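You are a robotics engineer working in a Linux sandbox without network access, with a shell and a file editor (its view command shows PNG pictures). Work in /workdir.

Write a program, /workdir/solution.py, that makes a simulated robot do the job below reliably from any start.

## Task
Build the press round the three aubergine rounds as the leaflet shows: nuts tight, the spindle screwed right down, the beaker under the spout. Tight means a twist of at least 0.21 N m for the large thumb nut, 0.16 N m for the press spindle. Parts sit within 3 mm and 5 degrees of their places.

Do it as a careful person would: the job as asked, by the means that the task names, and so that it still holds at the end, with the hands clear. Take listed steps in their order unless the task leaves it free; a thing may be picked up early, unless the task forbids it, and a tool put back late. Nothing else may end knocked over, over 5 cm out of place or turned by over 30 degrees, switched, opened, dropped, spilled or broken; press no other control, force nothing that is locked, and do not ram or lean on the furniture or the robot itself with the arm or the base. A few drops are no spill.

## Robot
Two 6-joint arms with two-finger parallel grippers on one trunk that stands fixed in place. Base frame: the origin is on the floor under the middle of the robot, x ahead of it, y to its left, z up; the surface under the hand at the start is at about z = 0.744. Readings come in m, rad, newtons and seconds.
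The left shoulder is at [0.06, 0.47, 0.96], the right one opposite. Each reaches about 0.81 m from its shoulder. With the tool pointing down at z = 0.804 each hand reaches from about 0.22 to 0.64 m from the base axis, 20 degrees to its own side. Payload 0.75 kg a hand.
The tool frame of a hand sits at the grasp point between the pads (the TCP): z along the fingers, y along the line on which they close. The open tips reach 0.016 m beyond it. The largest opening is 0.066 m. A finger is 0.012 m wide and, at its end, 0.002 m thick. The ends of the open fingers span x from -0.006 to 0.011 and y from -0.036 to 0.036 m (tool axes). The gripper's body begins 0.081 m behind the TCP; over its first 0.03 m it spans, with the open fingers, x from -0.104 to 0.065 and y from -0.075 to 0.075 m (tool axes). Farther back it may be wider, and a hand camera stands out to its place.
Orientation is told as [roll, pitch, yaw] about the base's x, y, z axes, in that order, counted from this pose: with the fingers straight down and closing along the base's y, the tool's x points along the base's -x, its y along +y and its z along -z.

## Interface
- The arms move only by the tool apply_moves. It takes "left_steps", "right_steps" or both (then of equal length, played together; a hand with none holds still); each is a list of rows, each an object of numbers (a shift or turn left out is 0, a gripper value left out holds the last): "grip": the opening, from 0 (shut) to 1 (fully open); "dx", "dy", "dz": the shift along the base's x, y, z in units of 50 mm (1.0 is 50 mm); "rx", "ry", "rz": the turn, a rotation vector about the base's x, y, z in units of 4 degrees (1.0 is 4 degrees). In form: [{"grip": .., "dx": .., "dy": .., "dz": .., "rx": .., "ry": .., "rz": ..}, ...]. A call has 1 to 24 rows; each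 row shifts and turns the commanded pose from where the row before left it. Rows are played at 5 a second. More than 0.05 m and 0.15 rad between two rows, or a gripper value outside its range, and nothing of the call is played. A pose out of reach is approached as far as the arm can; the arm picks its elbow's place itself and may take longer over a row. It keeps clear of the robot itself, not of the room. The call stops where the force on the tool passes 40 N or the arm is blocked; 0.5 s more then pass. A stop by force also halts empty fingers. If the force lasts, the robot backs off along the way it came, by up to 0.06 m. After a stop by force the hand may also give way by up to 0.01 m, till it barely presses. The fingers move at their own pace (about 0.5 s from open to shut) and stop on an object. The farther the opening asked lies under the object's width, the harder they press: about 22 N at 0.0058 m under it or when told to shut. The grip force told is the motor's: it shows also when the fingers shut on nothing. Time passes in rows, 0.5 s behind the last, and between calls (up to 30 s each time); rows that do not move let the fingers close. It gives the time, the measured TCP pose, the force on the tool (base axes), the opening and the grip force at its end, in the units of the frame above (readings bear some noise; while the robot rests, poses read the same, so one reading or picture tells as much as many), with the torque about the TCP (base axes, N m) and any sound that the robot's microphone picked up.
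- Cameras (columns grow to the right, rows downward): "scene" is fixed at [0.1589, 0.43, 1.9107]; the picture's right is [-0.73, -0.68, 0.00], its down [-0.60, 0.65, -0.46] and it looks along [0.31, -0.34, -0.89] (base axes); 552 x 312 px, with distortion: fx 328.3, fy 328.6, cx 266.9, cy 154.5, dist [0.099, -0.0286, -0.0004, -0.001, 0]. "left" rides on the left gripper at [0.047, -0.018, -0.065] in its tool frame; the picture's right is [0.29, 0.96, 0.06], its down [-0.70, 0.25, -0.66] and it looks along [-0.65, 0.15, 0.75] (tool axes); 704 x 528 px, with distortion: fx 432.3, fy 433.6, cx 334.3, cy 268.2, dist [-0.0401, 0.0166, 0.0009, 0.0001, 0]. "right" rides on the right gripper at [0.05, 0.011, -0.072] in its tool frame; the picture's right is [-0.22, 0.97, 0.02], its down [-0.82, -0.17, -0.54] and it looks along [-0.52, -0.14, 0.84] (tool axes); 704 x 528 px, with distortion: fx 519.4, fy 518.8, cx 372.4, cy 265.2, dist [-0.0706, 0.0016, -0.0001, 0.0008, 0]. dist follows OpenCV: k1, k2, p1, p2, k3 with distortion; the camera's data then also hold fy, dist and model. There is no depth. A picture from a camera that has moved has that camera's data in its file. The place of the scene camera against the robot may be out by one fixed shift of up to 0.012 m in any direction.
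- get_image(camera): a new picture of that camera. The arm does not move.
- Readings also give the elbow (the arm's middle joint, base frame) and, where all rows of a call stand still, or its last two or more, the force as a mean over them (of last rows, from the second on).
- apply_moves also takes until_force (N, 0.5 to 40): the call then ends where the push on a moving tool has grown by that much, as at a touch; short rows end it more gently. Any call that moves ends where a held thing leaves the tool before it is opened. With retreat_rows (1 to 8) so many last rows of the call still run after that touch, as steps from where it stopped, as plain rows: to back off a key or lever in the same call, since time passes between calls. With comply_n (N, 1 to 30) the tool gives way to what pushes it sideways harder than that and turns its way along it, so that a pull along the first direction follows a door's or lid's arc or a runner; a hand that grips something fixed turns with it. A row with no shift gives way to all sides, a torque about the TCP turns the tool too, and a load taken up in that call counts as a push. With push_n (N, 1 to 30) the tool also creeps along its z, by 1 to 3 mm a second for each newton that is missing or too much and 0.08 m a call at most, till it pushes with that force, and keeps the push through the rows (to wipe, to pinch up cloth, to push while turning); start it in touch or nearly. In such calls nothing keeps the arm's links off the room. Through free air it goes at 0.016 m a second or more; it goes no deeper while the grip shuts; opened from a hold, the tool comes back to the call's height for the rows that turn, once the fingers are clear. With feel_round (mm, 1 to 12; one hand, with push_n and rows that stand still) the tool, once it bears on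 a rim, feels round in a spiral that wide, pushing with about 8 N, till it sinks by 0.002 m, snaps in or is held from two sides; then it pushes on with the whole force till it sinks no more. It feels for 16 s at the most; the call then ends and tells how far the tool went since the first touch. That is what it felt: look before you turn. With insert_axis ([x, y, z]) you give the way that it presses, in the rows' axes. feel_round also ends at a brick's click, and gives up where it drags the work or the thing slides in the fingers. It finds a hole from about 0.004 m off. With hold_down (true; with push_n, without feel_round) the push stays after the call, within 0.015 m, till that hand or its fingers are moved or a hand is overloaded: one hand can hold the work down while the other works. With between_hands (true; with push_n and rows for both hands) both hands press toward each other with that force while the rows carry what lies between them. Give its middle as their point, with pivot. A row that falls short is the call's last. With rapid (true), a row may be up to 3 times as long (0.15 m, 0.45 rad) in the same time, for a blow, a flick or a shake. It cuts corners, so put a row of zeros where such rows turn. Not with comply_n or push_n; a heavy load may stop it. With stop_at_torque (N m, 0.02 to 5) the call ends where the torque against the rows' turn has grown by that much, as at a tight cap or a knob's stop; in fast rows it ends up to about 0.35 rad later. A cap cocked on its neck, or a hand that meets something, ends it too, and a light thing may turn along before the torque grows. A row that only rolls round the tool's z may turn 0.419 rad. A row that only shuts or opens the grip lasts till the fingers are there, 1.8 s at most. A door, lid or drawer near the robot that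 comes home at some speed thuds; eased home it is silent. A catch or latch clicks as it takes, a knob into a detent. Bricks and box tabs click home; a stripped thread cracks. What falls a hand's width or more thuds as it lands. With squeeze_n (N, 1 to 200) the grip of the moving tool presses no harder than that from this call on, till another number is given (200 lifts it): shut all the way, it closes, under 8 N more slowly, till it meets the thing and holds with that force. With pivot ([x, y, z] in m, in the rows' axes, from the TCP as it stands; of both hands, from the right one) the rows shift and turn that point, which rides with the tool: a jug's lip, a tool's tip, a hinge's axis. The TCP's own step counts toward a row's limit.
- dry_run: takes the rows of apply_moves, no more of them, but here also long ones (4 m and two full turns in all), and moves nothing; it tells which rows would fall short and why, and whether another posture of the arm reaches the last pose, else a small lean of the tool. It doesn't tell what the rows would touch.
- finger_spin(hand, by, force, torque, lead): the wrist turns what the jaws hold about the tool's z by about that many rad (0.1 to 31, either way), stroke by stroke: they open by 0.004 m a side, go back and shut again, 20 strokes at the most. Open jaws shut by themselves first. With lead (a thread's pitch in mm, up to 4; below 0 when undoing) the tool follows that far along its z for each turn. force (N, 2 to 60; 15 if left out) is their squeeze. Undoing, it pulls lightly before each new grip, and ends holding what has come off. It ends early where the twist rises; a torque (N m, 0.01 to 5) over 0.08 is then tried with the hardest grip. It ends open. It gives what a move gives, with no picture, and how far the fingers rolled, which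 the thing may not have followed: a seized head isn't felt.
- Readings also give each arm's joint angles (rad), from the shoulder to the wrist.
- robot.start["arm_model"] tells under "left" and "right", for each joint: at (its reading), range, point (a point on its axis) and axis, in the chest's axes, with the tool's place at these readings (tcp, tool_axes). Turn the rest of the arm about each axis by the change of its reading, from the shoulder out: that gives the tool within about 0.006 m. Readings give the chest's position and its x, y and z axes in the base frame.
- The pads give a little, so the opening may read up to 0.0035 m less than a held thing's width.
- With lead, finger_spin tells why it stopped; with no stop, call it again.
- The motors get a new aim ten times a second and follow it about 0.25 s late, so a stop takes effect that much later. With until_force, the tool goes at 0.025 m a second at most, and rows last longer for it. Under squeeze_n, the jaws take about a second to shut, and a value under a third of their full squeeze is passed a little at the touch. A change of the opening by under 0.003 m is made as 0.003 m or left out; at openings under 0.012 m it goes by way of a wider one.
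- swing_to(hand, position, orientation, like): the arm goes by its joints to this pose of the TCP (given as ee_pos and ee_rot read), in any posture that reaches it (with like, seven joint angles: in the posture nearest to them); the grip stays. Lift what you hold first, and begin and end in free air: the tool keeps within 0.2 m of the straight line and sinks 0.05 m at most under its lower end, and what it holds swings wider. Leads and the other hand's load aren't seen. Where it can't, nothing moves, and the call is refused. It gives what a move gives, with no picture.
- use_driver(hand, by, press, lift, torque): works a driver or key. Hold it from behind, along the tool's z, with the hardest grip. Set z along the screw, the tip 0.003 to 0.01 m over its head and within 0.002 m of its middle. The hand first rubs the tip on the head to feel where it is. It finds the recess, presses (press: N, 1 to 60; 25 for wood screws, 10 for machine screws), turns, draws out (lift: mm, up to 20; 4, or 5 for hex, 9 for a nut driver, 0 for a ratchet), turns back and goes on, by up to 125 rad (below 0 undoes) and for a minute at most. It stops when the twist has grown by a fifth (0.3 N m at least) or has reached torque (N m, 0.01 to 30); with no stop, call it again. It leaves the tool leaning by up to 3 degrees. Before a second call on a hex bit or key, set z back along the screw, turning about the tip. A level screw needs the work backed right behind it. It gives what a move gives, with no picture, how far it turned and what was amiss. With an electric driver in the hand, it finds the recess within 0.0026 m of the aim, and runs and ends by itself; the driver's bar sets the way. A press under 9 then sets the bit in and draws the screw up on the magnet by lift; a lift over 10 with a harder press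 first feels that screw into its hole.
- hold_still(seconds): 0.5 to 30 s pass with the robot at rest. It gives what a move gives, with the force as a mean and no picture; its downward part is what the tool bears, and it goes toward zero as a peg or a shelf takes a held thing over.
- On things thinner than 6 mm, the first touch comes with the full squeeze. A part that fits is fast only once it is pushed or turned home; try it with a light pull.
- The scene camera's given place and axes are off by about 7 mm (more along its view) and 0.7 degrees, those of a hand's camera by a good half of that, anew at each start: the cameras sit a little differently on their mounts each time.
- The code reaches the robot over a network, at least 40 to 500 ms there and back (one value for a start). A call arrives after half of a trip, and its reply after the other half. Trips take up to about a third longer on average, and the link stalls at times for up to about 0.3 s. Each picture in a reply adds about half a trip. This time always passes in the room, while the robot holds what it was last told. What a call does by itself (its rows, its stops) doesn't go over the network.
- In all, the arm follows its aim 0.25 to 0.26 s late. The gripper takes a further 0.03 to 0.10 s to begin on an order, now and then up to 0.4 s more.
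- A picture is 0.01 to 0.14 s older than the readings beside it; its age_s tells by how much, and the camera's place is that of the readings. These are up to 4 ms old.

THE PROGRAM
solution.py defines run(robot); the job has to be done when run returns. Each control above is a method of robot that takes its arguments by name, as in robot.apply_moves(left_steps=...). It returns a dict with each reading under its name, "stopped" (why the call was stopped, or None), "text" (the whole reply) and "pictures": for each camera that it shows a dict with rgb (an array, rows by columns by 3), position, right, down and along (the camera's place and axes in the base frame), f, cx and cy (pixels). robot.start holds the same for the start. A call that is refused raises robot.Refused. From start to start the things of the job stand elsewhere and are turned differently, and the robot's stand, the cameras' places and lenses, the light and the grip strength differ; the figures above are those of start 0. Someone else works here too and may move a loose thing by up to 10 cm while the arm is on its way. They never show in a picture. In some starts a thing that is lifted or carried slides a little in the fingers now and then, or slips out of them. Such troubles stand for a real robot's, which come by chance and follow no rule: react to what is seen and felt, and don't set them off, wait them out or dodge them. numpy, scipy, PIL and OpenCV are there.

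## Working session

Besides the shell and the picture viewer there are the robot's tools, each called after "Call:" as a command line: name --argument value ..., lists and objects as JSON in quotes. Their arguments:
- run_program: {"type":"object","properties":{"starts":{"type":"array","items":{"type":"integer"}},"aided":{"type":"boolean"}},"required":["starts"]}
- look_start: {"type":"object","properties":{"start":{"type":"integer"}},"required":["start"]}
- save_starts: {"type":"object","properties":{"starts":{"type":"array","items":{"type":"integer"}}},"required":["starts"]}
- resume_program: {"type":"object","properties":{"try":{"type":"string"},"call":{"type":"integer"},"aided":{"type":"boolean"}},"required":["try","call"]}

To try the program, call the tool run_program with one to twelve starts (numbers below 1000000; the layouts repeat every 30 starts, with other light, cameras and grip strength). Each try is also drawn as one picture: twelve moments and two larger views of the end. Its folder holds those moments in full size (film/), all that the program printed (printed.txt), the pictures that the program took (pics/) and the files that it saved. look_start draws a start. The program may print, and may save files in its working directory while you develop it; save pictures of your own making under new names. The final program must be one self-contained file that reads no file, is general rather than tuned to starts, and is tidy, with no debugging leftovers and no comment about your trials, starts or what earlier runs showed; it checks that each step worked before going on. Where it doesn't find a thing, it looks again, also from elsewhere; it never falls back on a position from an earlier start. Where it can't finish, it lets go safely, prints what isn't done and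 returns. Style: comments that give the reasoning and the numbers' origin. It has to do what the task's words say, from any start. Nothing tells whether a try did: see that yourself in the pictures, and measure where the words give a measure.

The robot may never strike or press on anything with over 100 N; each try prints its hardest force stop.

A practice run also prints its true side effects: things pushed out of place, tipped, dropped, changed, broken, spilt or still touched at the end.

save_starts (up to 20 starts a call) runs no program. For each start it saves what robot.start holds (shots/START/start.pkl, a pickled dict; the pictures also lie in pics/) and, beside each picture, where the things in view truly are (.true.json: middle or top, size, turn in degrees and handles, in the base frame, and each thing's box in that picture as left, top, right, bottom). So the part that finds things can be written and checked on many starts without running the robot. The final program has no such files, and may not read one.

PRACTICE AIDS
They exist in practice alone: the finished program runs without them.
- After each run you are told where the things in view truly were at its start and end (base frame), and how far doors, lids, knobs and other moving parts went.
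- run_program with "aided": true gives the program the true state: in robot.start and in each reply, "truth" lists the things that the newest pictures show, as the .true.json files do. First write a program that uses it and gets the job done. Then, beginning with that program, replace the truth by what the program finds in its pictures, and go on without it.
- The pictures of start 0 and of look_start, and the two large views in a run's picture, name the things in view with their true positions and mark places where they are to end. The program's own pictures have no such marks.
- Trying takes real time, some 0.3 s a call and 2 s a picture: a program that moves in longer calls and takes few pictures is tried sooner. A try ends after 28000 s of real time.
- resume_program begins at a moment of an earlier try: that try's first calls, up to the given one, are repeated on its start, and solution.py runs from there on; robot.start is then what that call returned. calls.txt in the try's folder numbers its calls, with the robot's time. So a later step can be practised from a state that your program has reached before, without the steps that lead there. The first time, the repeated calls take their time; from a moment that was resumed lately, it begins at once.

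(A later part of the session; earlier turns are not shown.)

Call:
run_program --starts '[4,7,11,16,17,19,21,26,28]' --aided true

```text
start 4: the program ran to its end; ended at 598 s after 199 calls; force stops 0; side effects: ap base was pushed out of place; picture: runs/033_start4/film.png
truly, at the start (base frame, m): aubergine round middle [0.41, -0.257, 0.765], turned -87.0 degrees; aubergine round middle [0.408, -0.325, 0.765], turned -96.0 degrees; aubergine round middle [0.4, -0.408, 0.765], turned -96.0 degrees; post sleeve middle [0.52, -0.422, 0.78], turned -107.0 degrees; post sleeve middle [0.496, -0.525, 0.768], turned 22.0 degrees; press hoop middle [0.599, -0.36, 0.763], turned 94.0 degrees; press stave middle [0.449, 0.088, 0.803], turned 84.0 degrees; press stave middle [0.455, 0.144, 0.803], turned 84.0 degrees; press stave middle [0.46, 0.2, 0.803], turned 84.0 degrees; press stave middle [0.466, 0.255, 0.803], turned -96.0 degrees; press stave middle [0.512, 0.082, 0.803], turned 84.0 degrees; press stave middle [0.518, 0.138, 0.803], turned 84.0 degrees; press stave middle [0.523, 0.193, 0.803], turned 84.0 degrees; press stave middle [0.529, 0.249, 0.803], turned 84.0 degrees; pressing plate middle [0.497, -0.345, 0.775], turned 131.0 degrees; press crossbar middle [0.598, 0.194, 0.764], turned 75.0 degrees
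truly, at the end (base frame, m): aubergine round middle [0.41, -0.257, 0.765], turned -87.0 degrees; aubergine round middle [0.408, -0.325, 0.765], turned -96.0 degrees; aubergine round middle [0.4, -0.408, 0.765], turned -96.0 degrees; post sleeve middle [0.52, -0.422, 0.78], turned -107.0 degrees; post sleeve middle [0.496, -0.525, 0.768], turned 22.0 degrees; press hoop middle [0.599, -0.36, 0.763], turned 94.0 degrees; press stave middle [0.449, 0.088, 0.803], turned 84.0 degrees; press stave middle [0.454, 0.144, 0.803], turned 84.0 degrees; press stave middle [0.46, 0.2, 0.803], turned 84.0 degrees; press stave middle [0.466, 0.255, 0.803], turned -96.0 degrees; press stave middle [0.512, 0.082, 0.803], turned 84.0 degrees; press stave middle [0.517, 0.138, 0.803], turned 84.0 degrees; press stave middle [0.523, 0.193, 0.803], turned 84.0 degrees; press stave middle [0.529, 0.249, 0.803], turned 84.0 degrees; pressing plate middle [0.497, -0.345, 0.775], turned 131.0 degrees; press crossbar middle [0.433, -0.08, 0.941], turned 84.0 degrees
Stopped: the right arm was stopped. Not done: fit thumb nut, tighten thumb nut, fit thumb nut, tighten thumb nut, fit spindle, tighten spindle

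start 7: the program ran to its end; ended at 1504 s after 611 calls; force stops 0; side effects: ap base was pushed out of place; picture: runs/033_start7/film.png
truly, at the start (base frame, m): aubergine round middle [0.418, -0.181, 0.754], turned -114.0 degrees; aubergine round middle [0.434, -0.278, 0.754], turned -92.0 degrees; aubergine round middle [0.432, -0.362, 0.754], turned -92.0 degrees; post sleeve middle [0.63, -0.489, 0.746], turned -169.0 degrees; post sleeve middle [0.485, -0.476, 0.758], turned -58.0 degrees; press hoop middle [0.632, -0.286, 0.752], turned 74.0 degrees; press stave middle [0.445, 0.136, 0.793], turned -92.0 degrees; press stave middle [0.446, 0.192, 0.793], turned 88.0 degrees; press stave middle [0.424, 0.245, 0.793], turned 90.0 degrees; press stave middle [0.45, 0.304, 0.793], turned -92.0 degrees; press stave middle [0.508, 0.135, 0.793], turned -91.0 degrees; press stave middle [0.51, 0.19, 0.793], turned 88.0 degrees; press stave middle [0.511, 0.246, 0.793], turned 88.0 degrees; press stave middle [0.513, 0.302, 0.793], turned 88.0 degrees; pressing plate middle [0.515, -0.297, 0.765], turned -6.0 degrees; press crossbar middle [0.581, 0.216, 0.753], turned 111.0 degrees
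truly, at the end (base frame, m): aubergine round middle [0.418, -0.181, 0.754], turned -114.0 degrees; aubergine round middle [0.434, -0.278, 0.754], turned -92.0 degrees; aubergine round middle [0.431, -0.362, 0.754], turned -92.0 degrees; post sleeve middle [0.63, -0.489, 0.746], turned -169.0 degrees; post sleeve middle [0.485, -0.476, 0.758], turned -58.0 degrees; press hoop middle [0.631, -0.286, 0.752], turned 74.0 degrees; press stave middle [0.444, 0.136, 0.793], turned -92.0 degrees; press stave middle [0.446, 0.192, 0.793], turned 88.0 degrees; press stave middle [0.424, 0.245, 0.793], turned 90.0 degrees; press stave middle [0.449, 0.304, 0.793], turned -92.0 degrees; press stave middle [0.507, 0.135, 0.793], turned -91.0 degrees; press stave middle [0.509, 0.191, 0.793], turned 88.0 degrees; press stave middle [0.511, 0.246, 0.793], turned 88.0 degrees; press stave middle [0.512, 0.302, 0.793], turned 88.0 degrees; pressing plate middle [0.514, -0.297, 0.765], turned -6.0 degrees; press crossbar middle [0.438, -0.008, 0.93], turned 106.0 degrees

start 11: the program ran to its end; ended at 1691 s after 693 calls; force stops 0; side effects: ap base was pushed out of place; picture: runs/033_start11/film.png
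truly, at the start (base frame, m): aubergine round middle [0.494, -0.083, 0.769], turned -162.0 degrees; aubergine round middle [0.51, -0.21, 0.769], turned -88.0 degrees; aubergine round middle [0.513, -0.295, 0.769], turned -88.0 degrees; post sleeve middle [0.658, -0.396, 0.772], turned -63.0 degrees; post sleeve middle [0.572, -0.311, 0.784], turned -39.0 degrees; press hoop middle [0.774, -0.326, 0.765], turned -101.0 degrees; press stave middle [0.47, 0.21, 0.808], turned 80.0 degrees; press stave middle [0.463, 0.271, 0.808], turned 72.0 degrees; press stave middle [0.489, 0.325, 0.808], turned -85.0 degrees; press stave middle [0.487, 0.382, 0.808], turned -88.0 degrees; press stave middle [0.557, 0.214, 0.808], turned 92.0 degrees; press stave middle [0.531, 0.266, 0.808], turned -91.0 degrees; press stave middle [0.533, 0.32, 0.808], turned 94.0 degrees; press stave middle [0.551, 0.384, 0.808], turned 92.0 degrees; pressing plate middle [0.589, -0.213, 0.779], turned 157.0 degrees; press crossbar middle [0.616, 0.27, 0.768], turned 105.0 degrees
truly, at the end (base frame, m): aubergine round middle [0.493, -0.083, 0.769], turned -162.0 degrees; aubergine round middle [0.51, -0.21, 0.769], turned -88.0 degrees; aubergine round middle [0.513, -0.295, 0.769], turned -88.0 degrees; post sleeve middle [0.658, -0.396, 0.772], turned -63.0 degrees; post sleeve middle [0.572, -0.311, 0.784], turned -39.0 degrees; press hoop middle [0.775, -0.328, 0.765], turned -100.0 degrees; press stave middle [0.47, 0.21, 0.808], turned 80.0 degrees; press stave middle [0.463, 0.271, 0.808], turned 73.0 degrees; press stave middle [0.488, 0.325, 0.808], turned -85.0 degrees; press stave middle [0.486, 0.382, 0.808], turned -88.0 degrees; press stave middle [0.557, 0.214, 0.808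], turned 92.0 degrees; press stave middle [0.531, 0.266, 0.808], turned -90.0 degrees; press stave middle [0.533, 0.32, 0.808], turned 94.0 degrees; press stave middle [0.551, 0.384, 0.808], turned 92.0 degrees; pressing plate middle [0.589, -0.213, 0.779], turned 157.0 degrees; press crossbar middle [0.497, 0.062, 0.948], turned 110.0 degrees

start 16: the program ran to its end; ended at 1009 s after 348 calls; force stops 0; side effects: ap base was pushed out of place; picture: runs/033_start16/film.png
truly, at the start (base frame, m): aubergine round middle [0.443, -0.081, 0.756], turned 154.0 degrees; aubergine round middle [0.467, -0.157, 0.756], turned -90.0 degrees; aubergine round middle [0.467, -0.247, 0.756], turned -90.0 degrees; post sleeve middle [0.65, -0.316, 0.772], turned -25.0 degrees; post sleeve middle [0.574, -0.328, 0.772], turned -56.0 degrees; press hoop middle [0.742, -0.214, 0.754], turned -93.0 degrees; press stave middle [0.462, 0.288, 0.797], turned 90.0 degrees; press stave middle [0.438, 0.337, 0.797], turned 101.0 degrees; press stave middle [0.461, 0.408, 0.797], turned 90.0 degrees; press stave middle [0.461, 0.468, 0.797], turned -90.0 degrees; press stave middle [0.53, 0.288, 0.797], turned 90.0 degrees; press stave middle [0.53, 0.348, 0.797], turned 90.0 degrees; press stave middle [0.529, 0.408, 0.797], turned 90.0 degrees; press stave middle [0.529, 0.468, 0.797], turned 90.0 degrees; pressing plate middle [0.558, -0.175, 0.767], turned -11.0 degrees; press crossbar middle [0.625, 0.373, 0.755], turned 86.0 degrees
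truly, at the end (base frame, m): aubergine round middle [0.437, -0.08, 0.756], turned 154.0 degrees; aubergine round middle [0.461, -0.157, 0.756], turned -89.0 degrees; aubergine round middle [0.462, -0.247, 0.756], turned -89.0 degrees; post sleeve middle [0.645, -0.314, 0.772], turned -24.0 degrees; post sleeve middle [0.569, -0.326, 0.772], turned -56.0 degrees; press hoop middle [0.737, -0.212, 0.754], turned -92.0 degrees; press stave middle [0.429, 0.337, 0.797], turned 101.0 degrees; press stave middle [0.452, 0.408, 0.797], turned 91.0 degrees; press stave middle [0.451, 0.468, 0.797], turned -89.0 degrees; press stave middle [0.521, 0.289, 0.797], turned 91.0 degrees; press stave middle [0.52, 0.349, 0.797], turned 91.0 degrees; press stave middle [0.52, 0.409, 0.797], turned 91.0 degrees; press stave middle [0.519, 0.469, 0.797], turned 91.0 degrees; pressing plate middle [0.552, -0.174, 0.767], turned -10.0 degrees; press crossbar middle [0.462, 0.131, 0.945], turned 109.0 degrees; drip beaker middle [0.556, -0.065, 0.766], turned 126.0 degrees
Stopped: no hand can take the thumb nut to its place. Not done: fit thumb nut, tighten thumb nut, fit spindle, tighten spindle

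start 17: the program ran to its end; ended at 1674 s after 625 calls; force stops 0; side effects: ap base was pushed out of place; picture: runs/033_start17/film.png
truly, at the start (base frame, m): aubergine round middle [0.437, -0.124, 0.763], turned -58.0 degrees; aubergine round middle [0.454, -0.211, 0.763], turned -91.0 degrees; aubergine round middle [0.453, -0.295, 0.763], turned -91.0 degrees; post sleeve middle [0.616, -0.371, 0.778], turned 141.0 degrees; post sleeve middle [0.559, -0.333, 0.778], turned 118.0 degrees; press hoop middle [0.669, -0.239, 0.761], turned 68.0 degrees; press stave middle [0.46, 0.204, 0.801], turned 89.0 degrees; press stave middle [0.486, 0.248, 0.801], turned 83.0 degrees; press stave middle [0.462, 0.316, 0.801], turned 89.0 degrees; press stave middle [0.463, 0.372, 0.801], turned -91.0 degrees; press stave middle [0.523, 0.203, 0.801], turned 89.0 degrees; press stave middle [0.524, 0.259, 0.801], turned 89.0 degrees; press stave middle [0.504, 0.319, 0.801], turned 86.0 degrees; press stave middle [0.527, 0.37, 0.801], turned -95.0 degrees; pressing plate middle [0.547, -0.223, 0.773], turned 145.0 degrees; press crossbar middle [0.62, 0.42, 0.762], turned 154.0 degrees
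truly, at the end (base frame, m): aubergine round middle [0.435, -0.124, 0.763], turned -58.0 degrees; aubergine round middle [0.453, -0.211, 0.763], turned -91.0 degrees; aubergine round middle [0.452, -0.295, 0.763], turned -91.0 degrees; post sleeve middle [0.615, -0.371, 0.778], turned 141.0 degrees; post sleeve middle [0.558, -0.333, 0.778], turned 118.0 degrees; press hoop middle [0.668, -0.239, 0.761], turned 68.0 degrees; press stave middle [0.459, 0.204, 0.801], turned 89.0 degrees; press stave middle [0.484, 0.248, 0.801], turned 83.0 degrees; press stave middle [0.461, 0.316, 0.801], turned 89.0 degrees; press stave middle [0.462, 0.372, 0.801], turned -91.0 degrees; press stave middle [0.522, 0.203, 0.801], turned 89.0 degrees; press stave middle [0.523, 0.259, 0.801], turned 89.0 degrees; press stave middle [0.503, 0.319, 0.801], turned 86.0 degrees; press stave middle [0.525, 0.371, 0.801], turned -95.0 degrees; pressing plate middle [0.546, -0.223, 0.773], turned 145.0 degrees; press crossbar middle [0.455, 0.054, 0.939], turned 106.0 degrees

start 19: the program ran to its end; ended at 1275 s after 577 calls; force stops 0; side effects: ap base was pushed out of place; picture: runs/033_start19/film.png
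truly, at the start (base frame, m): aubergine round middle [0.477, -0.12, 0.753], turned 76.0 degrees; aubergine round middle [0.488, -0.189, 0.753], turned -86.0 degrees; aubergine round middle [0.494, -0.273, 0.753], turned -86.0 degrees; post sleeve middle [0.558, -0.341, 0.768], turned -19.0 degrees; post sleeve middle [0.607, -0.357, 0.757], turned -129.0 degrees; press hoop middle [0.741, -0.275, 0.751], turned -18.0 degrees; press stave middle [0.457, 0.221, 0.791], turned 94.0 degrees; press stave middle [0.426, 0.274, 0.791], turned 95.0 degrees; press stave middle [0.449, 0.332, 0.791], turned 94.0 degrees; press stave middle [0.445, 0.387, 0.791], turned -86.0 degrees; press stave middle [0.52, 0.226, 0.791], turned 94.0 degrees; press stave middle [0.489, 0.282, 0.791], turned 95.0 degrees; press stave middle [0.512, 0.336, 0.791], turned -85.0 degrees; press stave middle [0.508, 0.392, 0.791], turned 92.0 degrees; pressing plate middle [0.559, -0.164, 0.763], turned -167.0 degrees; press crossbar middle [0.627, 0.49, 0.748], turned -2.0 degrees
truly, at the end (base frame, m): aubergine round middle [0.477, -0.12, 0.753], turned 76.0 degrees; aubergine round middle [0.487, -0.19, 0.753], turned -86.0 degrees; aubergine round middle [0.493, -0.273, 0.753], turned -86.0 degrees; post sleeve middle [0.558, -0.341, 0.768], turned -19.0 degrees; post sleeve middle [0.607, -0.357, 0.757], turned -129.0 degrees; press hoop middle [0.74, -0.275, 0.751], turned -18.0 degrees; press stave middle [0.456, 0.221, 0.791], turned 94.0 degrees; press stave middle [0.426, 0.274, 0.791], turned 95.0 degrees; press stave middle [0.448, 0.332, 0.791], turned 94.0 degrees; press stave middle [0.444, 0.387, 0.791], turned -86.0 degrees; press stave middle [0.519, 0.226, 0.791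], turned 94.0 degrees; press stave middle [0.488, 0.282, 0.791], turned 95.0 degrees; press stave middle [0.511, 0.336, 0.791], turned -85.0 degrees; press stave middle [0.507, 0.392, 0.791], turned 92.0 degrees; pressing plate middle [0.559, -0.164, 0.763], turned -167.0 degrees; press crossbar middle [0.467, 0.073, 0.928], turned -69.0 degrees

start 21: the program ran to its end; ended at 1447 s after 626 calls; force stops 0; side effects: ap base was pushed out of place; picture: runs/033_start21/film.png
truly, at the start (base frame, m): aubergine round middle [0.452, -0.148, 0.761], turned -140.0 degrees; aubergine round middle [0.468, -0.237, 0.761], turned -85.0 degrees; aubergine round middle [0.476, -0.321, 0.761], turned -85.0 degrees; post sleeve middle [0.559, -0.418, 0.764], turned 32.0 degrees; post sleeve middle [0.634, -0.406, 0.764], turned 14.0 degrees; press hoop middle [0.675, -0.214, 0.759], turned 127.0 degrees; press stave middle [0.43, 0.178, 0.799], turned 95.0 degrees; press stave middle [0.425, 0.233, 0.799], turned 98.0 degrees; press stave middle [0.445, 0.275, 0.799], turned 86.0 degrees; press stave middle [0.415, 0.345, 0.799], turned -85.0 degrees; press stave middle [0.47, 0.183, 0.799], turned -79.0 degrees; press stave middle [0.488, 0.239, 0.799], turned 95.0 degrees; press stave middle [0.484, 0.295, 0.799], turned 95.0 degrees; press stave middle [0.451, 0.343, 0.799], turned 111.0 degrees; pressing plate middle [0.563, -0.203, 0.771], turned -138.0 degrees; press crossbar middle [0.593, 0.478, 0.749], turned -177.0 degrees
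truly, at the end (base frame, m): aubergine round middle [0.452, -0.148, 0.761], turned -140.0 degrees; aubergine round middle [0.468, -0.237, 0.761], turned -85.0 degrees; aubergine round middle [0.475, -0.321, 0.761], turned -85.0 degrees; post sleeve middle [0.559, -0.418, 0.764], turned 32.0 degrees; post sleeve middle [0.634, -0.406, 0.764], turned 14.0 degrees; press hoop middle [0.674, -0.214, 0.759], turned 127.0 degrees; press stave middle [0.429, 0.177, 0.799], turned 95.0 degrees; press stave middle [0.424, 0.233, 0.799], turned 98.0 degrees; press stave middle [0.444, 0.275, 0.799], turned 86.0 degrees; press stave middle [0.414, 0.345, 0.799], turned -85.0 degrees; press stave middle [0.469, 0.183, 0.799], turned -79.0 degrees; press stave middle [0.488, 0.239, 0.799], turned 95.0 degrees; press stave middle [0.483, 0.295, 0.799], turned 95.0 degrees; press stave middle [0.45, 0.343, 0.799], turned 111.0 degrees; pressing plate middle [0.562, -0.203, 0.771], turned -138.0 degrees; press crossbar middle [0.441, 0.029, 0.937], turned 112.0 degrees

start 26: the program ran to its end; ended at 1466 s after 579 calls; force stops 0; side effects: ap base was pushed out of place; picture: runs/033_start26/film.png
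truly, at the start (base frame, m): aubergine round middle [0.447, -0.127, 0.765], turned 124.0 degrees; aubergine round middle [0.459, -0.206, 0.765], turned -93.0 degrees; aubergine round middle [0.455, -0.289, 0.765], turned -93.0 degrees; post sleeve middle [0.582, -0.346, 0.78], turned -63.0 degrees; post sleeve middle [0.49, -0.364, 0.78], turned -56.0 degrees; press hoop middle [0.697, -0.326, 0.763], turned 170.0 degrees; press stave middle [0.481, 0.207, 0.803], turned 87.0 degrees; press stave middle [0.484, 0.262, 0.803], turned 87.0 degrees; press stave middle [0.488, 0.318, 0.803], turned 87.0 degrees; press stave middle [0.491, 0.374, 0.803], turned -93.0 degrees; press stave middle [0.544, 0.203, 0.803], turned 87.0 degrees; press stave middle [0.547, 0.259, 0.803], turned 87.0 degrees; press stave middle [0.551, 0.315, 0.803], turned 87.0 degrees; press stave middle [0.554, 0.37, 0.803], turned 87.0 degrees; pressing plate middle [0.542, -0.189, 0.775], turned 175.0 degrees; press crossbar middle [0.62, 0.467, 0.76], turned 14.0 degrees
truly, at the end (base frame, m): aubergine round middle [0.446, -0.127, 0.765], turned 124.0 degrees; aubergine round middle [0.459, -0.206, 0.765], turned -93.0 degrees; aubergine round middle [0.454, -0.29, 0.765], turned -93.0 degrees; post sleeve middle [0.49, -0.364, 0.78], turned -56.0 degrees; press hoop middle [0.697, -0.326, 0.763], turned 170.0 degrees; press stave middle [0.48, 0.207, 0.803], turned 87.0 degrees; press stave middle [0.483, 0.262, 0.803], turned 87.0 degrees; press stave middle [0.487, 0.318, 0.803], turned 87.0 degrees; press stave middle [0.49, 0.374, 0.803], turned -93.0 degrees; press stave middle [0.543, 0.203, 0.803], turned 87.0 degrees; press stave middle [0.546, 0.259, 0.803], turned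 87.0 degrees; press stave middle [0.55, 0.314, 0.803], turned 87.0 degrees; press stave middle [0.553, 0.37, 0.803], turned 87.0 degrees; press crossbar middle [0.47, 0.058, 0.94], turned -75.0 degrees; drip beaker middle [0.635, -0.129, 0.774], turned -177.0 degrees; large thumb nut middle [0.45, 0.133, 0.955], turned -7.0 degrees

start 28: the program ran to its end; ended at 1504 s after 650 calls; force stops 0; side effects: ap base was pushed out of place; picture: runs/033_start28/film.png
truly, at the start (base frame, m): aubergine round middle [0.471, -0.151, 0.752], turned -107.0 degrees; aubergine round middle [0.478, -0.231, 0.752], turned -87.0 degrees; aubergine round middle [0.482, -0.319, 0.752], turned -87.0 degrees; post sleeve middle [0.539, -0.363, 0.768], turned 86.0 degrees; post sleeve middle [0.665, -0.408, 0.756], turned -139.0 degrees; press hoop middle [0.7, -0.24, 0.75], turned 60.0 degrees; press stave middle [0.424, 0.214, 0.793], turned 88.0 degrees; press stave middle [0.45, 0.265, 0.793], turned 93.0 degrees; press stave middle [0.447, 0.324, 0.793], turned -84.0 degrees; press stave middle [0.444, 0.383, 0.793], turned -87.0 degrees; press stave middle [0.52, 0.21, 0.793], turned 93.0 degrees; press stave middle [0.517, 0.269, 0.793], turned -86.0 degrees; press stave middle [0.514, 0.328, 0.793], turned 93.0 degrees; press stave middle [0.511, 0.387, 0.793], turned 93.0 degrees; pressing plate middle [0.577, -0.228, 0.763], turned 79.0 degrees; press crossbar middle [0.605, 0.381, 0.751], turned -125.0 degrees
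truly, at the end (base frame, m): aubergine round middle [0.465, -0.15, 0.752], turned -107.0 degrees; aubergine round middle [0.472, -0.23, 0.752], turned -87.0 degrees; aubergine round middle [0.477, -0.318, 0.752], turned -87.0 degrees; post sleeve middle [0.533, -0.362, 0.768], turned 86.0 degrees; post sleeve middle [0.665, -0.408, 0.756], turned -139.0 degrees; press hoop middle [0.694, -0.239, 0.75], turned 61.0 degrees; press stave middle [0.417, 0.215, 0.793], turned 88.0 degrees; press stave middle [0.442, 0.266, 0.793], turned 93.0 degrees; press stave middle [0.439, 0.325, 0.793], turned -84.0 degrees; press stave middle [0.436, 0.384, 0.793], turned -87.0 degrees; press stave middle [0.512, 0.211, 0.793], turned 93.0 degrees; press stave middle [0.509, 0.27, 0.793], turned -86.0 degrees; press stave middle [0.506, 0.329, 0.793], turned 93.0 degrees; press stave middle [0.503, 0.388, 0.793], turned 93.0 degrees; pressing plate middle [0.571, -0.227, 0.763], turned 80.0 degrees; press crossbar middle [0.458, 0.048, 0.938], turned -70.0 degrees
```

```bash
cd /workdir; grep -E 'MISHAP|STOP|SOUND|SHORT|hunted' runs/033_start*/log.txt | sed 's/runs.033_start//; s/.log.txt//' | cut -c1-230
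```

```text
11:313 1303s MISHAP the thumb nut is not where it was ['persist', 'fit', 'fetch', 'locate'] 
11:326 1329s hunted 0.766 0.314 0 v0326.jpg
16:318 1537s MISHAP no hand can take the thumb nut to its place ['persist', 'fit', 'fetch', 'pick'] 
16:325 1576s MISHAP no hand can take the thumb nut to its place ['persist', 'fit', 'fetch', 'pick'] 
16:332 1616s MISHAP no hand can take the thumb nut to its place ['persist', 'fit', 'fetch', 'pick'] 
16:339 1656s MISHAP no hand can take the thumb nut to its place ['persist', 'fit', 'fetch', 'pick'] 
16:346 1697s MISHAP no hand can take the thumb nut to its place ['persist', 'fit', 'fetch', 'pick'] 
4:154 694s STOP stopped in row 2 (right hand): the arm was blocked (forearm on something outside); the commanded pose is now the measured one 
4:154 694s MISHAP the right arm was stopped ['persist', 'fit', 'fetch', 'pick', 'hover', 'go'] 
4:167 784s STOP stopped in row 4 (right hand): the arm was blocked (forearm on something outside); the commanded pose is now the measured one 
4:167 784s MISHAP the right arm was stopped ['persist', 'fit', 'fetch', 'pick', 'hover', 'go'] 
4:177 855s STOP stopped in row 4 (right hand): the arm was blocked (forearm on something outside); the commanded pose is now the measured one 
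4:177 855s MISHAP the right arm was stopped ['persist', 'fit', 'fetch', 'pick', 'hover', 'go'] 
4:187 924s STOP stopped in row 4 (right hand): the arm was blocked (forearm on something outside); the commanded pose is now the measured one 
4:187 924s MISHAP the right arm was stopped ['persist', 'fit', 'fetch', 'pick', 'hover', 'go'] 
4:197 994s STOP stopped in row 4 (right hand): the arm was blocked (forearm on something outside); the commanded pose is now the measured one 
4:197 994s MISHAP the right arm was stopped ['persist', 'fit', 'fetch', 'pick', 'hover', 'go'] 
```

```bash
cd /workdir && grep -E ' plan | gripped ' runs/033_start*/log.txt | sed 's/runs.033_start//; s/.log.txt//' | cut -c1-150 | paste - - | sed 's/  */ /g' | cut -c1-230; cat dev/lg.sh dev/tr.sh dev/th.py
```

```text
11:118 517s plan crossbar left 10.246 30.334 [ 0. 0.38 -0.92] [ 0.03 -0.39 -0.92] False 	11:121 524s gripped 30.700 30.334 [ 0.29 -0.19 -0.07 -2.9 -0.5 0.96] 
11:160 721s plan thumb nut left 2.882 28.912 [-0.61 0. -0.79] [ 0.54 -0.28 -0.79] False 	11:164 729s gripped 29.500 28.912 [ 0.83 -0.7 0.34 -3.04 -3.03 0.85] 
11:338 1376s plan thumb nut left 24.253 28.912 [-0.99 0. 0.13] [ 0.75 0.04 -0.65] True 	11:342 1380s gripped 28.000 28.912 [ 0.91 -0.39 1.16 0.34 -4.76 -4.58] 
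11:366 1440s plan thumb nut right 1.853 28.912 [ 0.87 0. -0.5 ] [-0.13 0.49 -0.86] False 	11:370 1445s gripped 27.400 28.912 [ 0.08 -0.57 1.09 1.75 -6.08 3.3 ] 
11:547 2109s plan spindle left 7.276 38.296 [ 0.79 0. -0.61] [ 0.57 -0.26 -0.78] False 	11:550 2114s gripped 39.300 38.296 [-0.27 -0.74 -0.89 2.77 -1.11 -4.67] 
16:124 595s plan crossbar left 1.933 31.982 [ 0. -0.26 -0.97] [-0.01 -0.26 -0.97] False 	16:127 602s gripped 31.800 31.982 [ 0.7 -0.32 0.06 -3.8 -5.72 0.14] 
16:164 762s plan thumb nut left 1.158 30.482 [-0.61 0. -0.79] [ 0.56 -0.22 -0.8 ] False 	16:167 768s gripped 29.000 30.482 [ 1.27 -1.5 -0.62 -4.63 -1.82 -5.56] 
17:119 566s plan crossbar left 2.978 29.824 [ 0. -0.13 -0.99] [ 0.12 -0.06 -0.99] False 	17:122 574s gripped 29.600 29.824 [-0.47 0.2 -0.2 -0.32 4.15 0.08] 
17:156 726s plan thumb nut left 2.568 28.426 [ 0.61 0. -0.79] [ 0.57 -0.23 -0.79] False 	17:160 737s gripped 27.000 28.426 [ 0.12 -0.86 -0.44 -4.71 -4.75 -3.18] 
17:312 1447s plan thumb nut left 6.713 28.426 [ 0.79 0. -0.61] [ 0.54 -0.04 -0.84] False 	17:315 1451s gripped 28.900 28.426 [ 1.73 -0.22 1.83 -2.28 -9.04 0. ] 
17:482 2195s plan spindle left 1.934 37.653 [ 0.71 0. -0.71] [ 0.51 -0.01 -0.86] False 	17:485 2199s gripped 37.400 37.653 [-0.21 0.71 0.05 5.58 1.61 -0.22] 
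19:120 450s plan crossbar left 8.182 29.620 [ 0. -0.26 -0.97] [ 0.24 -0.45 -0.86] False 	19:124 458s gripped 29.800 29.620 [ 0.61 0.31 0.98 -5.47 -5.19 -1.1 ] 
19:170 613s plan thumb nut left 1.300 28.232 [ 0.5 0. -0.87] [ 0.47 0.16 -0.87] False 	19:174 620s gripped 28.600 28.232 [-0.18 -0.07 1.84 -1.48 -6.98 1.49] 
19:305 1187s plan thumb nut left 2.195 28.232 [ 0.61 0. -0.79] [ 0.54 -0.27 -0.8 ] False 	19:308 1191s gripped 27.500 28.232 [ 1. 0.61 -0.55 3.97 -0.1 -3.41] 
19:448 1608s plan spindle left 0.128 37.395 [ 0.26 0. -0.97] [ 0.24 -0.1 -0.96] False 	19:451 1612s gripped 37.100 37.395 [-0.89 -0.01 -0.51 0.68 -3.16 -3.96] 
21:116 508s plan crossbar left 0.945 29.911 [ 0. -0.26 -0.97] [ 0.26 -0. -0.97] False 	21:119 513s gripped 29.600 29.911 [ 0.01 0.44 -0.38 -0.76 4.31 0.18] 
21:166 716s plan thumb nut left 0.339 28.509 [ 0.13 0. -0.99] [ 0.12 -0.05 -0.99] False 	21:170 725s gripped 29.000 28.509 [ 5.3 -1.47 5.11 -9.53 -9.75 -5.58] 
21:292 1205s plan thumb nut left 5.976 28.509 [ 0.97 0. -0.26] [ 0.45 -0.12 -0.89] False 	21:296 1209s gripped 27.700 28.509 [ 0.87 0.82 -0.51 -2.11 -1.81 -0.18] 
21:452 1665s plan spindle left 9.605 37.763 [0.87 0. 0.5 ] [ 0.48 0.08 -0.87] True 	21:456 1669s gripped 39.500 37.763 [-1.38 -0.05 -0.98 -3.65 3.03 1.8 ] 
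21:481 1720s plan spindle left 1.255 37.763 [ 0.87 0. -0.5 ] [ 0. -0.27 -0.96] False 	21:484 1723s gripped 37.600 37.763 [-0.59 0.37 -0.98 0.92 -0.79 -0.91] 
26:124 525s plan crossbar left 0.913 29.710 [ 0. -0.26 -0.97] [ 0.24 -0.11 -0.96] False 	26:127 533s gripped 29.400 29.710 [ 0.48 -0.26 0.31 -0.97 1.19 -2.63] 
26:164 706s plan thumb nut left 2.918 28.318 [ 0.71 0. -0.71] [ 0.69 -0.13 -0.71] False 	26:167 712s gripped 27.000 28.318 [ 1.03 -0.41 0.71 0.32 -4.49 -0.56] 
26:294 1225s plan thumb nut left 25.374 28.318 [-0.87 0. -0.5 ] [ 0.64 -0.06 -0.77] False 	26:297 1232s gripped 27.000 28.318 [ 2.1 6.75 -0.01 3.97 -7.15 5.87] 
26:433 1682s plan spindle left 21.086 11.141 [-0.97 0. 0.26] [ 0.72 -0.15 -0.68] True 	26:437 1691s gripped 10.800 11.141 [ 2.29 -0.54 3.07 1.51 -9.64 0.94] 
26:459 1747s plan spindle right 1.284 37.509 [-0.87 0. -0.5 ] [-0.01 0.27 -0.96] False 	26:462 1751s gripped 37.300 37.509 [ 0.99 -0.47 0.69 1. -2.12 -3.06] 
28:146 529s plan crossbar left 1.480 31.461 [ 0. -0.26 -0.97] [-0.14 -0.21 -0.97] False 	28:150 540s gripped 31.300 31.461 [-1. -0.63 -0.98 2.67 2.44 4.95] 
28:185 689s plan thumb nut left 1.340 29.986 [ 0.26 0. -0.97] [ 0.21 -0.16 -0.96] False 	28:189 696s gripped 30.700 29.986 [-0.94 0.19 -1.49 -3.47 -0.55 -2.39] 
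28:340 1440s plan thumb nut left 9.135 29.986 [-0.87 0. -0.5 ] [ 0.62 -0.07 -0.78] False 	28:343 1442s gripped 28.500 29.986 [ 0.25 0.04 -0.08 2.43 -2.45 -3.53] 
28:541 2208s plan spindle left 2.853 39.719 [ 0.71 0. -0.71] [ 0.33 0.02 -0.94] False 	28:545 2213s gripped 39.400 39.719 [ 1.68 0.62 0.73 1.16 -8.84 0.88] 
4:117 514s plan crossbar left 14.735 29.866 [ 0. -0.71 -0.71] [-0.13 -0.69 -0.71] False 	4:121 526s gripped 29.600 29.866 [-0.16 0.73 -0.53 -3.94 -0.99 2.76] 
7:116 476s plan crossbar left 9.994 29.813 [ 0. 0. -1.] [ 0. -0. -1.] True 	7:119 484s gripped 29.500 29.813 [ 0.4 -0.05 0.16 0.17 -2.17 -2.36] 
7:139 565s plan crossbar left 1.255 29.813 [ 0. -0.38 -0.92] [-0. 0.38 -0.92] False 	7:142 570s gripped 29.600 29.813 [-0.19 -0.03 0.36 3.78 -1.14 1.63] 
7:179 741s plan thumb nut left 3.290 28.416 [ 0.71 0. -0.71] [ 0.61 -0.36 -0.7 ] False 	7:183 749s gripped 27.000 28.416 [ 0.7 -0.18 1.3 -0.79 -2.98 -2.68] 
7:329 1314s plan thumb nut left 7.107 28.416 [ 0.79 0. -0.61] [ 0.53 -0.1 -0.84] False 	7:332 1318s gripped 27.000 28.416 [ 0.25 -1.14 -0.17 -1.01 -2.13 3.29] 
7:446 1719s plan spindle left 1.796 37.639 [ 0.79 0. -0.61] [ 0.4 -0.02 -0.92] False 	7:449 1723s gripped 37.200 37.639 [-0.28 0.33 0.44 1.92 -0.27 3.49] 
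#!/bin/bash
# lg.sh run start [from to] [exclude-regex]
awk -v a=${3:-0} -v b=${4:-99999} '$1+0>=a && $1+0<=b' /workdir/runs/$1_start$2/log.txt | sed -E 's/ +/ /g; s/\[ /[/g; s/ \]/]/g; s/^([0-9]+) [0-9]+s/\1/; s/ v[0-9]+.jpg//' | grep -vE "${5:- press \[|CHECKP|glance|at grasp}" | cut -c1-${W:-130}
#!/bin/bash
awk -v a=$3 -v b=$4 '$1+0>=a && $1+0<=b' /workdir/runs/$1_start$2/trace.txt | sed -E 's/ +/ /g; s/\[ /[/g; s/ \]/]/g'
#!/usr/bin/env python
# th.py run start name from to : changes in truth
import sys,numpy as np
run,s,name,a,b=sys.argv[1:6]; seen=[]; tol=float(sys.argv[6]) if len(sys.argv)>6 else 1.5
for l in open(f'/workdir/runs/{run}_start{s}/truth.txt'):
    n,d=l.split(' ',1)
    if name not in d or int(n)>int(b) or int(n)<int(a)-15: continue
    d=eval(d); k=np.r_[np.array(d['centre'])*1000,d.get('tilt',0)]
    if not any(abs(k-o).max()<tol for o in seen):
        seen.append(k)
        if int(n)>=int(a): print(n,d['name'].split()[-1],d['centre'],'yaw',d.get('yaw'),'tilt',d.get('tilt'))
```

```bash
cd /workdir; dev/lg.sh 033 4 140 168; dev/tr.sh 033 4 150 156; echo; dev/lg.sh 033 21 160 172; dev/tr.sh 033 21 164 172;  echo; dev/lg.sh 033 11 300 345; grep -n "def forearm_shape" -A12 src/20_shapes.py; grep -n "def hand_shape" -A22 src/20_shapes.py; grep -n "def board_shape" -A18 src/20_shapes.py
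```

```text
140 placed [-0.28 0.23 -0.38 1.77 1.27 1.14] 
147 followed crossbar [0.66] [-0.17 0.01 0.06 -1.11 -2.09 9.28]
147 checked 0.198 0.549 [-0.17 -0. 0.06] 
147 NEXT fit thumb nut 
151 followed thumb nut [0.6] [0.82 1.48 -1.2 11.6 -3.29 167.19]
154 STOP stopped in row 2 (right hand): the arm was blocked (forearm on something outside); the commanded pose is now the measured
154 MISHAP the right arm was stopped ['persist', 'fit', 'fetch', 'pick', 'hover', 'go'] 
162 followed thumb nut [0.62] [-0.1 0.05 0.6 8.94 -1.61 33.91]
167 STOP stopped in row 4 (right hand): the arm was blocked (forearm on something outside); the commanded pose is now the measured
167 MISHAP the right arm was stopped ['persist', 'fit', 'fetch', 'pick', 'hover', 'go'] 
150 368 r 13 F 1 [-2.09 -1.31 -3.51 -5.69 9.01 -0.46] dq [0.06 -0.4 9.25 -1.76 1.15 2.13] way [-1 1 1 1 -1 -1] q [0.51 1.01 0.88 0.64 0.81 -0.97] F [3.9, 2.3, 3.2] [-0.15, 0.17, 0.14] 66.0
153 382 r 20 F 1 [8.64 6.51 45.76 48.56 -45.98 -5.16] dq [-1.27 -50.48 -20.65 6.48 4.95 4.8] way [1 1 -1 1 -1 -1] q [0.64 1.08 0.8 0.17 0.31 -0.1] F [-20.5, -15.2, 16.1] [0.06, 0.44, -0.04] 38.0
154 382 r 5 F 0 [9.43 7.16 46.55 54.47 -48.05 -4.67] dq [-2.02 -47.8 -25.67 18.79 2.38 -5.06] way [1 1 1 -1 -1 -1] q [0.64 1.08 0.8 0.18 0.3 -0.11] F [2.8, 2.1, 0.0] [0.05, -0.21, -0.05] 38.0
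156 392 r 39 F 1 [7.02 0.17 10.43 15.06 9.65 11.43] dq [2.5 33.93 -60.92 10.62 41.45 -7.77] way [-1 -1 1 -1 1 -1] q [-0.38 -0.4 1.87 0.04 1.72 -0.34] F [9.7, -3.3, 4.9] [-0.04, -0.31, -0.03] 38.0

163 followed thumb nut [0.64] [-0.66 -0.06 0.01 -9.95 11.08 -36.76]
166 plan thumb nut left 0.339 28.509 [0.13 0. -0.99] [0.12 -0.05 -0.99] False 
170 gripped 29.000 28.509 [5.3 -1.47 5.11 -9.53 -9.75 -5.58] 
171 turn 0.013 
166 393 l 27 F 1 [0.5 0.7 0.6 -1.36 -3.49 -4.13] dq [1.67 -3.08 4.28 -0.78 -4.94 6.11] way [-1 1 1 1 -1 1] q [-0.37 0.91 1. -0.03 1.12 0.02] F [5.7, -1.5, 4.6] [0.01, 0.28, 0.0] 38.9
168 395 l 5 T 1 [-2.6 1.43 -3.96 4.88 10.92 5.97] dq [0.2 3.87 5.45 1.24 2.63 -6.28] way [-1 1 1 0 -1 -1] q [-0.37 0.96 1.01 -0.03 1.08 0.] F [-13.1, 5.1, 4.0] [-0.07, -0.04, -0.06] 38.9
169 396 l 2 T 1 [4.41 -1.68 3.72 -5.28 -9.5 -3.17] dq [0.82 5.24 -22.77 -2.06 6.75 4.75] way [0 -1 -1 0 -1 1] q [-0.37 0.96 0.98 -0.03 1.08 0.02] F [0.1, -0.6, -6.8] [0.05, 0.07, -0.04] 38.9
171 398 l 4 F 1 [0.73 0.8 1.88 -0.63 0.59 -4.97] dq [2.35 -0.91 -4.86 -1.93 6.09 8.] way [-1 -1 1 1 1 -1] q [-0.37 0.91 0.99 -0.03 1.13 0.02] F [18.2, -7.2, -6.4] [-0.12, -0.28, 0.02] 29.0
172 402 l 17 F 1 [-0.58 -0.93 1.44 -6.05 -4.65 2.08] dq [-2.01 -4.99 3.93 -0.15 -6.45 -4.25] way [-1 -1 1 1 -1 -1] q [-0.8 0.45 1.15 -0.01 1.42 -0.12] F [16.4, -15.3, 4.4] [0.2, 0.21, -0.03] 29.0

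300 turned [-0.19 0.2 1.3 -1.4 -0.2 20.97] 0.290 28.800 19.100 
301 turned [0.56 0.13 1.31 -1.48 -1.67 10.73] 0.140 29.400 18.500 
302 turned [0.54 -0.34 1.4 -3.63 -3.39 -1.61] 0.030 27.400 19.400 
303 turned [0.03 0.56 1.29 -3.78 -1.63 26.1] 0.410 27.700 20.300 
304 turned [-0.33 1.15 1.51 0.97 2.67 14.04] 0.220 29.400 19.300 
311 followed thumb nut [0.62] [0.21 0.32 -0.25 6.33 -0.78 -14.06]
311 checked 0.342 0.365 [0.31 0.22 -0.01] 
311 NEXT fit thumb nut 
313 followed thumb nut [0.15 0.12 0.09] [0. 0. 0. 0. 0. 0.]
313 MISHAP the thumb nut is not where it was ['persist', 'fit', 'fetch', 'locate'] 
326 thumb nut [1.04 0.78 0.73 0.7 0.7 0.68 0.68 0.63 0.59 0.52 0.49 0.49 0.49 0.46 0.45 0.43 0.42 0.38 0.37 0.35 0.33] 
326 hunted 0.766 0.314 0
331 followed thumb nut [0.59] [0.14 -0.01 0.09 21.71 0.68 15.39]
338 plan thumb nut left 24.253 28.912 [-0.99 0. 0.13] [0.75 0.04 -0.65] True 
342 gripped 28.000 28.912 [0.91 -0.39 1.16 0.34 -4.76 -4.58] 
115:def forearm_shape():
116-    return Shape().block((-40, 300), (-38, 38), (-35, 35))
105:def hand_shape(opening_mm):
106-    """The fingers, their carriages and rail, the bracket, the camera and the wrist."""
107-    shape, span = fingers_shape(opening_mm * MM), opening_mm / 2 + 42
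108-    shape.block((-26, 30), (-span, span), (-80, -68)).block((-30, 32), (-76, 76), (-100, -80))
109-    shape.block((-106, -20), (-25, 25), (-138, -90))
110-    camera = [[(*p, z) for p in rectangle((28, x), (-26, 26))] for x, z in ((40, -130), (67, -80), (56, -69))]
111-    shape.loft(*camera[:2], top=0, foot=0, sides=0).loft(*camera[1:], top=0, foot=0, sides=0)
112-    return shape.block((-32, 36), (-36, 36), (-225, -100))
113-
114-
115-def forearm_shape():
116-    return Shape().block((-40, 300), (-38, 38), (-35, 35))
36:def board_shape(scale):
37-    """The board with its racks, pegs and stand, and the leaflet behind it. The origin is the press's place."""
38-    shape = Shape(scale, 5).box((-139.3, 199.7), (-439.2, 439.2), (-BOARD, 0), bevel=1.5, foot=0.3)
39-    for x in (-91.6, -23.5):
40-        for side in (1, -1):
41-            shape.box((x + side * 7.2, x + side * 14.7), (158.8, 380.1), (0, 16))
42-        shape.block((x - 7, x + 7), (146.6, 165), (0, 16)).block((x - 7, x + 7), (374, 392.3), (0, 16))
43-    for y in (-344.4, -404.4):
44-        shape.cylinder(7.1, 0, 13.6, (5.2, y))
45-    shape.tube(6.7, 16.7, 0, 38.6, (140.7, 344.6), 12)
46-    low, high = ([(*p, z) for p in rectangle(x, (-218, 218))] for x, z in (((215, 400), -BOARD), ((325, 400), 305)))
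47-    return shape.loft(low, high, top=0, foot=0, sides=0)
48-
49-
50-def hoop_shape(scale):
51-    shape = Shape(scale).tube(54.7, 58.7, 0.2, 13.8)
52-    for side in (1, -1):
53-        shape.box((-14.9, 14.9), (side * 56, side * 99.8), (0.2, 13.8))
54-        shape.circle(8.7, 13.8, (0, side * POST_Y)).circle(8.7, 0.2, (0, side * POST_Y), -1)
```

View /workdir/runs/033_start4/film.png

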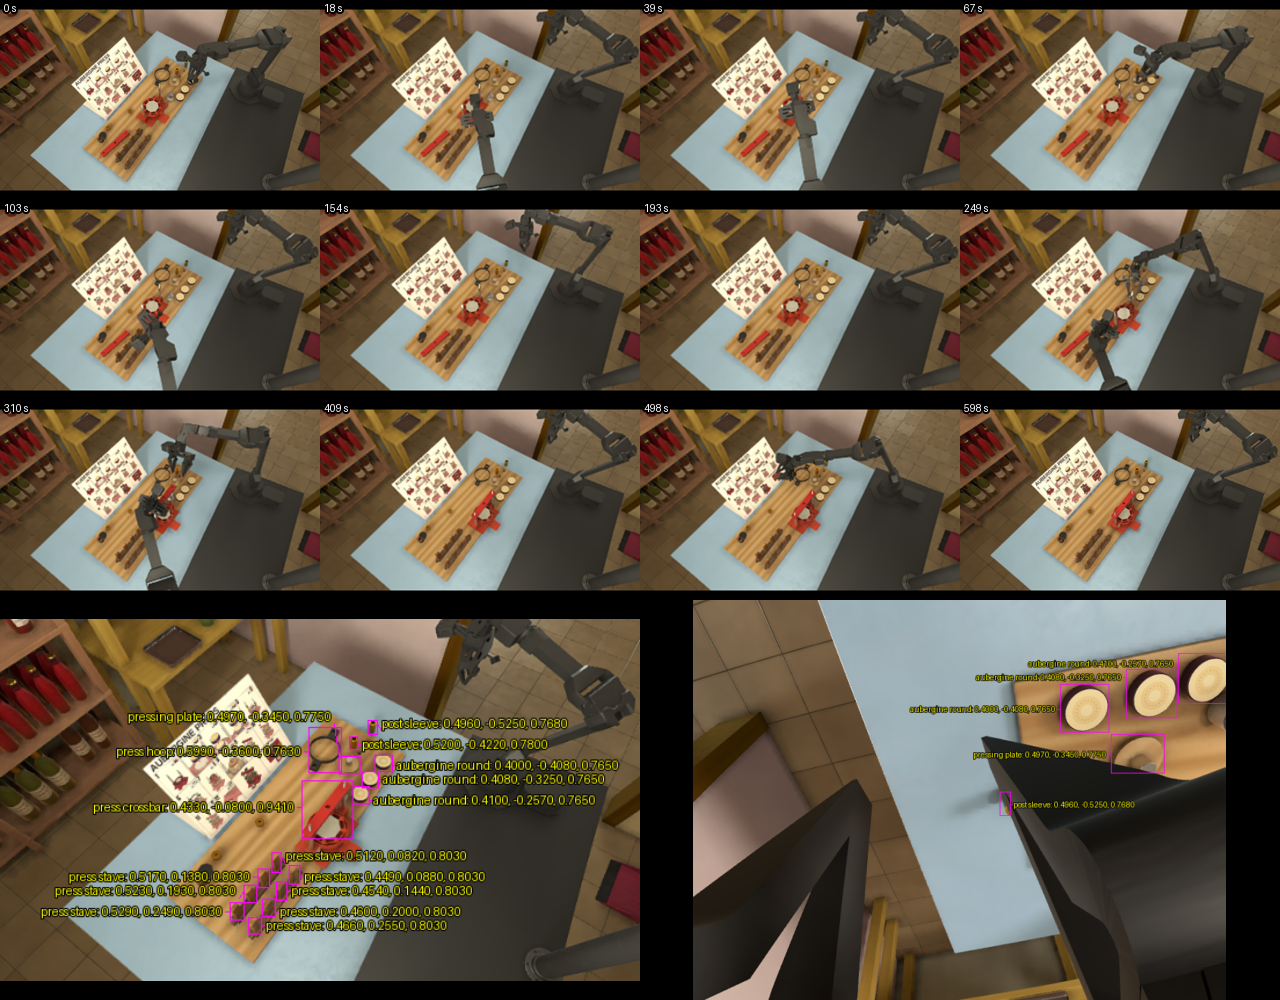

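```bash
cd /workdir && cat src/40_kinematics.py; sed -n '/^def cp/,$p' dev/d.py | cut -c1-220 | head -40; ls runs/033_start4
```

```text
# ---------------------------------------------------------------- the arms' build (from arm_model)

UPPER_ARM, FOREARM, HAND, KINK = 0.30586, 0.3, 0.19975, 0.19597
# The joints are kept off their stops, off a straight elbow and off a straight wrist.
LOWEST = np.array([-1.45, -0.7, 0.48, -1.7, 0.25, -2.95])
HIGHEST = np.array([1.45, 1.2, 2.3, 1.7, 2.1, 2.95])
STOPS = np.array([[-3, -1.8, 0.25, -3, -1.8, -3.04], [3, 1.215, 3.1, 3, 2.19, 3.04]])
DOWN = np.diag([-1.0, 1, -1])
WIDEST = 0.066


def about(axis, angles):
    R = np.zeros((*np.shape(angles), 3, 3))
    i, j = (axis + 1) % 3, (axis + 2) % 3
    R[..., axis, axis] = 1
    R[..., i, i] = R[..., j, j] = np.cos(angles)
    R[..., j, i] = np.sin(angles)
    R[..., i, j] = -R[..., j, i]
    return R


def frames(R, p):
    T = np.zeros((*np.broadcast_shapes(R.shape[:-2], np.shape(p)[:-1]), 4, 4))
    T[..., :3, :3], T[..., :3, 3], T[..., 3, 3] = R, p, 1
    return T


def leaned(toward, lean, roll=0.0):
    """Tool axes with the fingers leaning from straight down toward a heading."""
    return about(2, toward) @ about(1, -lean) @ DOWN @ about(2, roll)


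def links(shoulder, q):
    """Elbow, wrist and tool axes for the joints (waist, shoulder, elbow, roll, pitch, roll)."""
    waist = about(2, q[..., 0])
    elbow = shoulder + UPPER_ARM * (waist @ about(1, q[..., 1] + KINK - np.pi / 2))[..., 0]
    forearm = waist @ about(1, q[..., 1] + q[..., 2] - np.pi / 2)
    axes = forearm @ about(0, q[..., 3]) @ about(1, q[..., 4]) @ about(0, q[..., 5]) @ about(1, np.pi / 2)
    return elbow, elbow + FOREARM * forearm[..., 0], axes


def forward(shoulder, q):
    _, wrist, axes = links(shoulder, q)
    return frames(axes, wrist + HAND * axes[..., 2])


def tool_steps(a, b):
    """How the tool shifts and turns from each of the joints a to those of b."""
    A, B = forward(0, a), forward(0, b)
    turns = Rotation.from_matrix(B[..., :3, :3] @ A[..., :3, :3].swapaxes(-1, -2)).as_rotvec()
    return np.c_[(B - A)[:, :3, 3], turns]


def joint_rates(q):
    """How the tool shifts and turns with each joint: 6 x 6."""
    return tool_steps(q, q + 1e-6 * np.eye(6)).T / 1e-6


def row_shares(steps):
    """How much each step takes of what a row may do, 0.05 m and 0.15 rad."""
    return np.maximum(norm(steps[:, :3]) / 0.05, norm(steps[:, 3:]) / 0.15)


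def backward(shoulder, T):
    """The joints for tool poses, elbow up and wrist bent down. Out of reach, the arm comes out straight."""
    x, y, z = np.moveaxis(T[..., :3, 3] - HAND * T[..., :3, 2] - shoulder, -1, 0)
    cosine = (x * x + y * y + z * z - UPPER_ARM ** 2 - FOREARM ** 2) / (2 * UPPER_ARM * FOREARM)
    bend = np.arccos(np.clip(cosine, -1, 1))
    rise = np.arctan2(z, np.hypot(x, y)) + np.arctan2(FOREARM * np.sin(bend), UPPER_ARM + FOREARM * np.cos(bend))
    waist = np.arctan2(y, x)
    W = about(1, rise - bend) @ about(2, -waist) @ T[..., :3, :3] @ about(1, -np.pi / 2)
    return np.stack([waist, np.pi / 2 - KINK - rise, bend + KINK, np.arctan2(W[..., 1, 0], -W[..., 2, 0]),
                     np.arccos(np.clip(W[..., 0, 0], -1, 1)), np.arctan2(W[..., 0, 1], W[..., 0, 2])], -1)


def leeway(q):
    """How far (rad) the joints are from their limits; below 0 the pose can't be held."""
    return np.minimum(q - LOWEST, HIGHEST - q).min(-1)
def cp(f):
    n,b=_U(open(f if f.endswith('pkl') else 'runs/%s/cp_%s.pkl'%tuple(f.split('/')),'rb')).load(); s=b.board.shape.mm/MM
    new={k.name:k for k in leaflet(s)}; b.kinds=list(new.values()); b.press.shape=base_shape(s); b.board.shape=board_shape(s)
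    if any(k in f for k in ('019_','020_')):
        for o in (b.press,b.board): o.T=shift(z=-1.9*s*MM)@o.T
        for p in b.parts:
            if p.place is not None: p.place=shift(z=1.9*s*MM)@p.place
            elif p not in (b.rig.left.held,b.rig.right.held): p.T=shift(z=-1.2*MM)@p.T
        if hasattr(b,'pl'): b.pl=shift(z=1.9*s*MM)@b.pl
    for p in b.parts: p.kind=new[p.kind.name]; p.shape=p.kind.shape
    return b
def took(run):
    calls=[int(l.split()[0]) for l in open(f'runs/{run}/calls.txt') if 'get_image' in l]
    files=sorted([f for f in glob.glob(f'runs/{run}/pics/*.png') if not os.path.basename(f).startswith('000')],key=lambda f:int(os.path.basename(f).split('_')[0]))
    return dict(zip(calls[::-1],files[::-1]))
def getpic(run,b,call,opening=.066):
    f=took(run)[call]; p=Picture({**json.load(open(f[:-3]+'json')),'rgb':cv2.imread(f)[...,::-1]})
    arm=b.rig.left if 'left' in f else b.rig.right
    p.arm,p.q,p.opening=arm,backward(arm.shoulder,p.T@inv(arm.told_mount)),opening
    return arm.place_camera(p)
RUNS={int(f.split('start')[1])%30:f[5:] for r in ('024','025','026','027','028','029','030') for f in glob.glob(f'runs/{r}_start*')}
def pictures(n):
    run=RUNS[n]; b=cp(run+'/survey'); last=[int(l.split()[0]) for l in open(f'runs/{run}/log.txt') if 'CHECKPOINT survey' in l][0]
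    return b,[getpic(run,b,x) for x in sorted(took(run)) if x<=last]
calls.txt
cp_06.pkl
cp_07.pkl
cp_08.pkl
cp_end.pkl
cp_survey.pkl
film
film.png
log.txt
pics
printed.txt
solution.py
trace.txt
truth.txt
v0114.jpg
v0129.jpg
v0137.jpg
v0147.jpg
v0151.jpg
v0162.jpg
v0174.jpg
v0184.jpg
v0194.jpg
```

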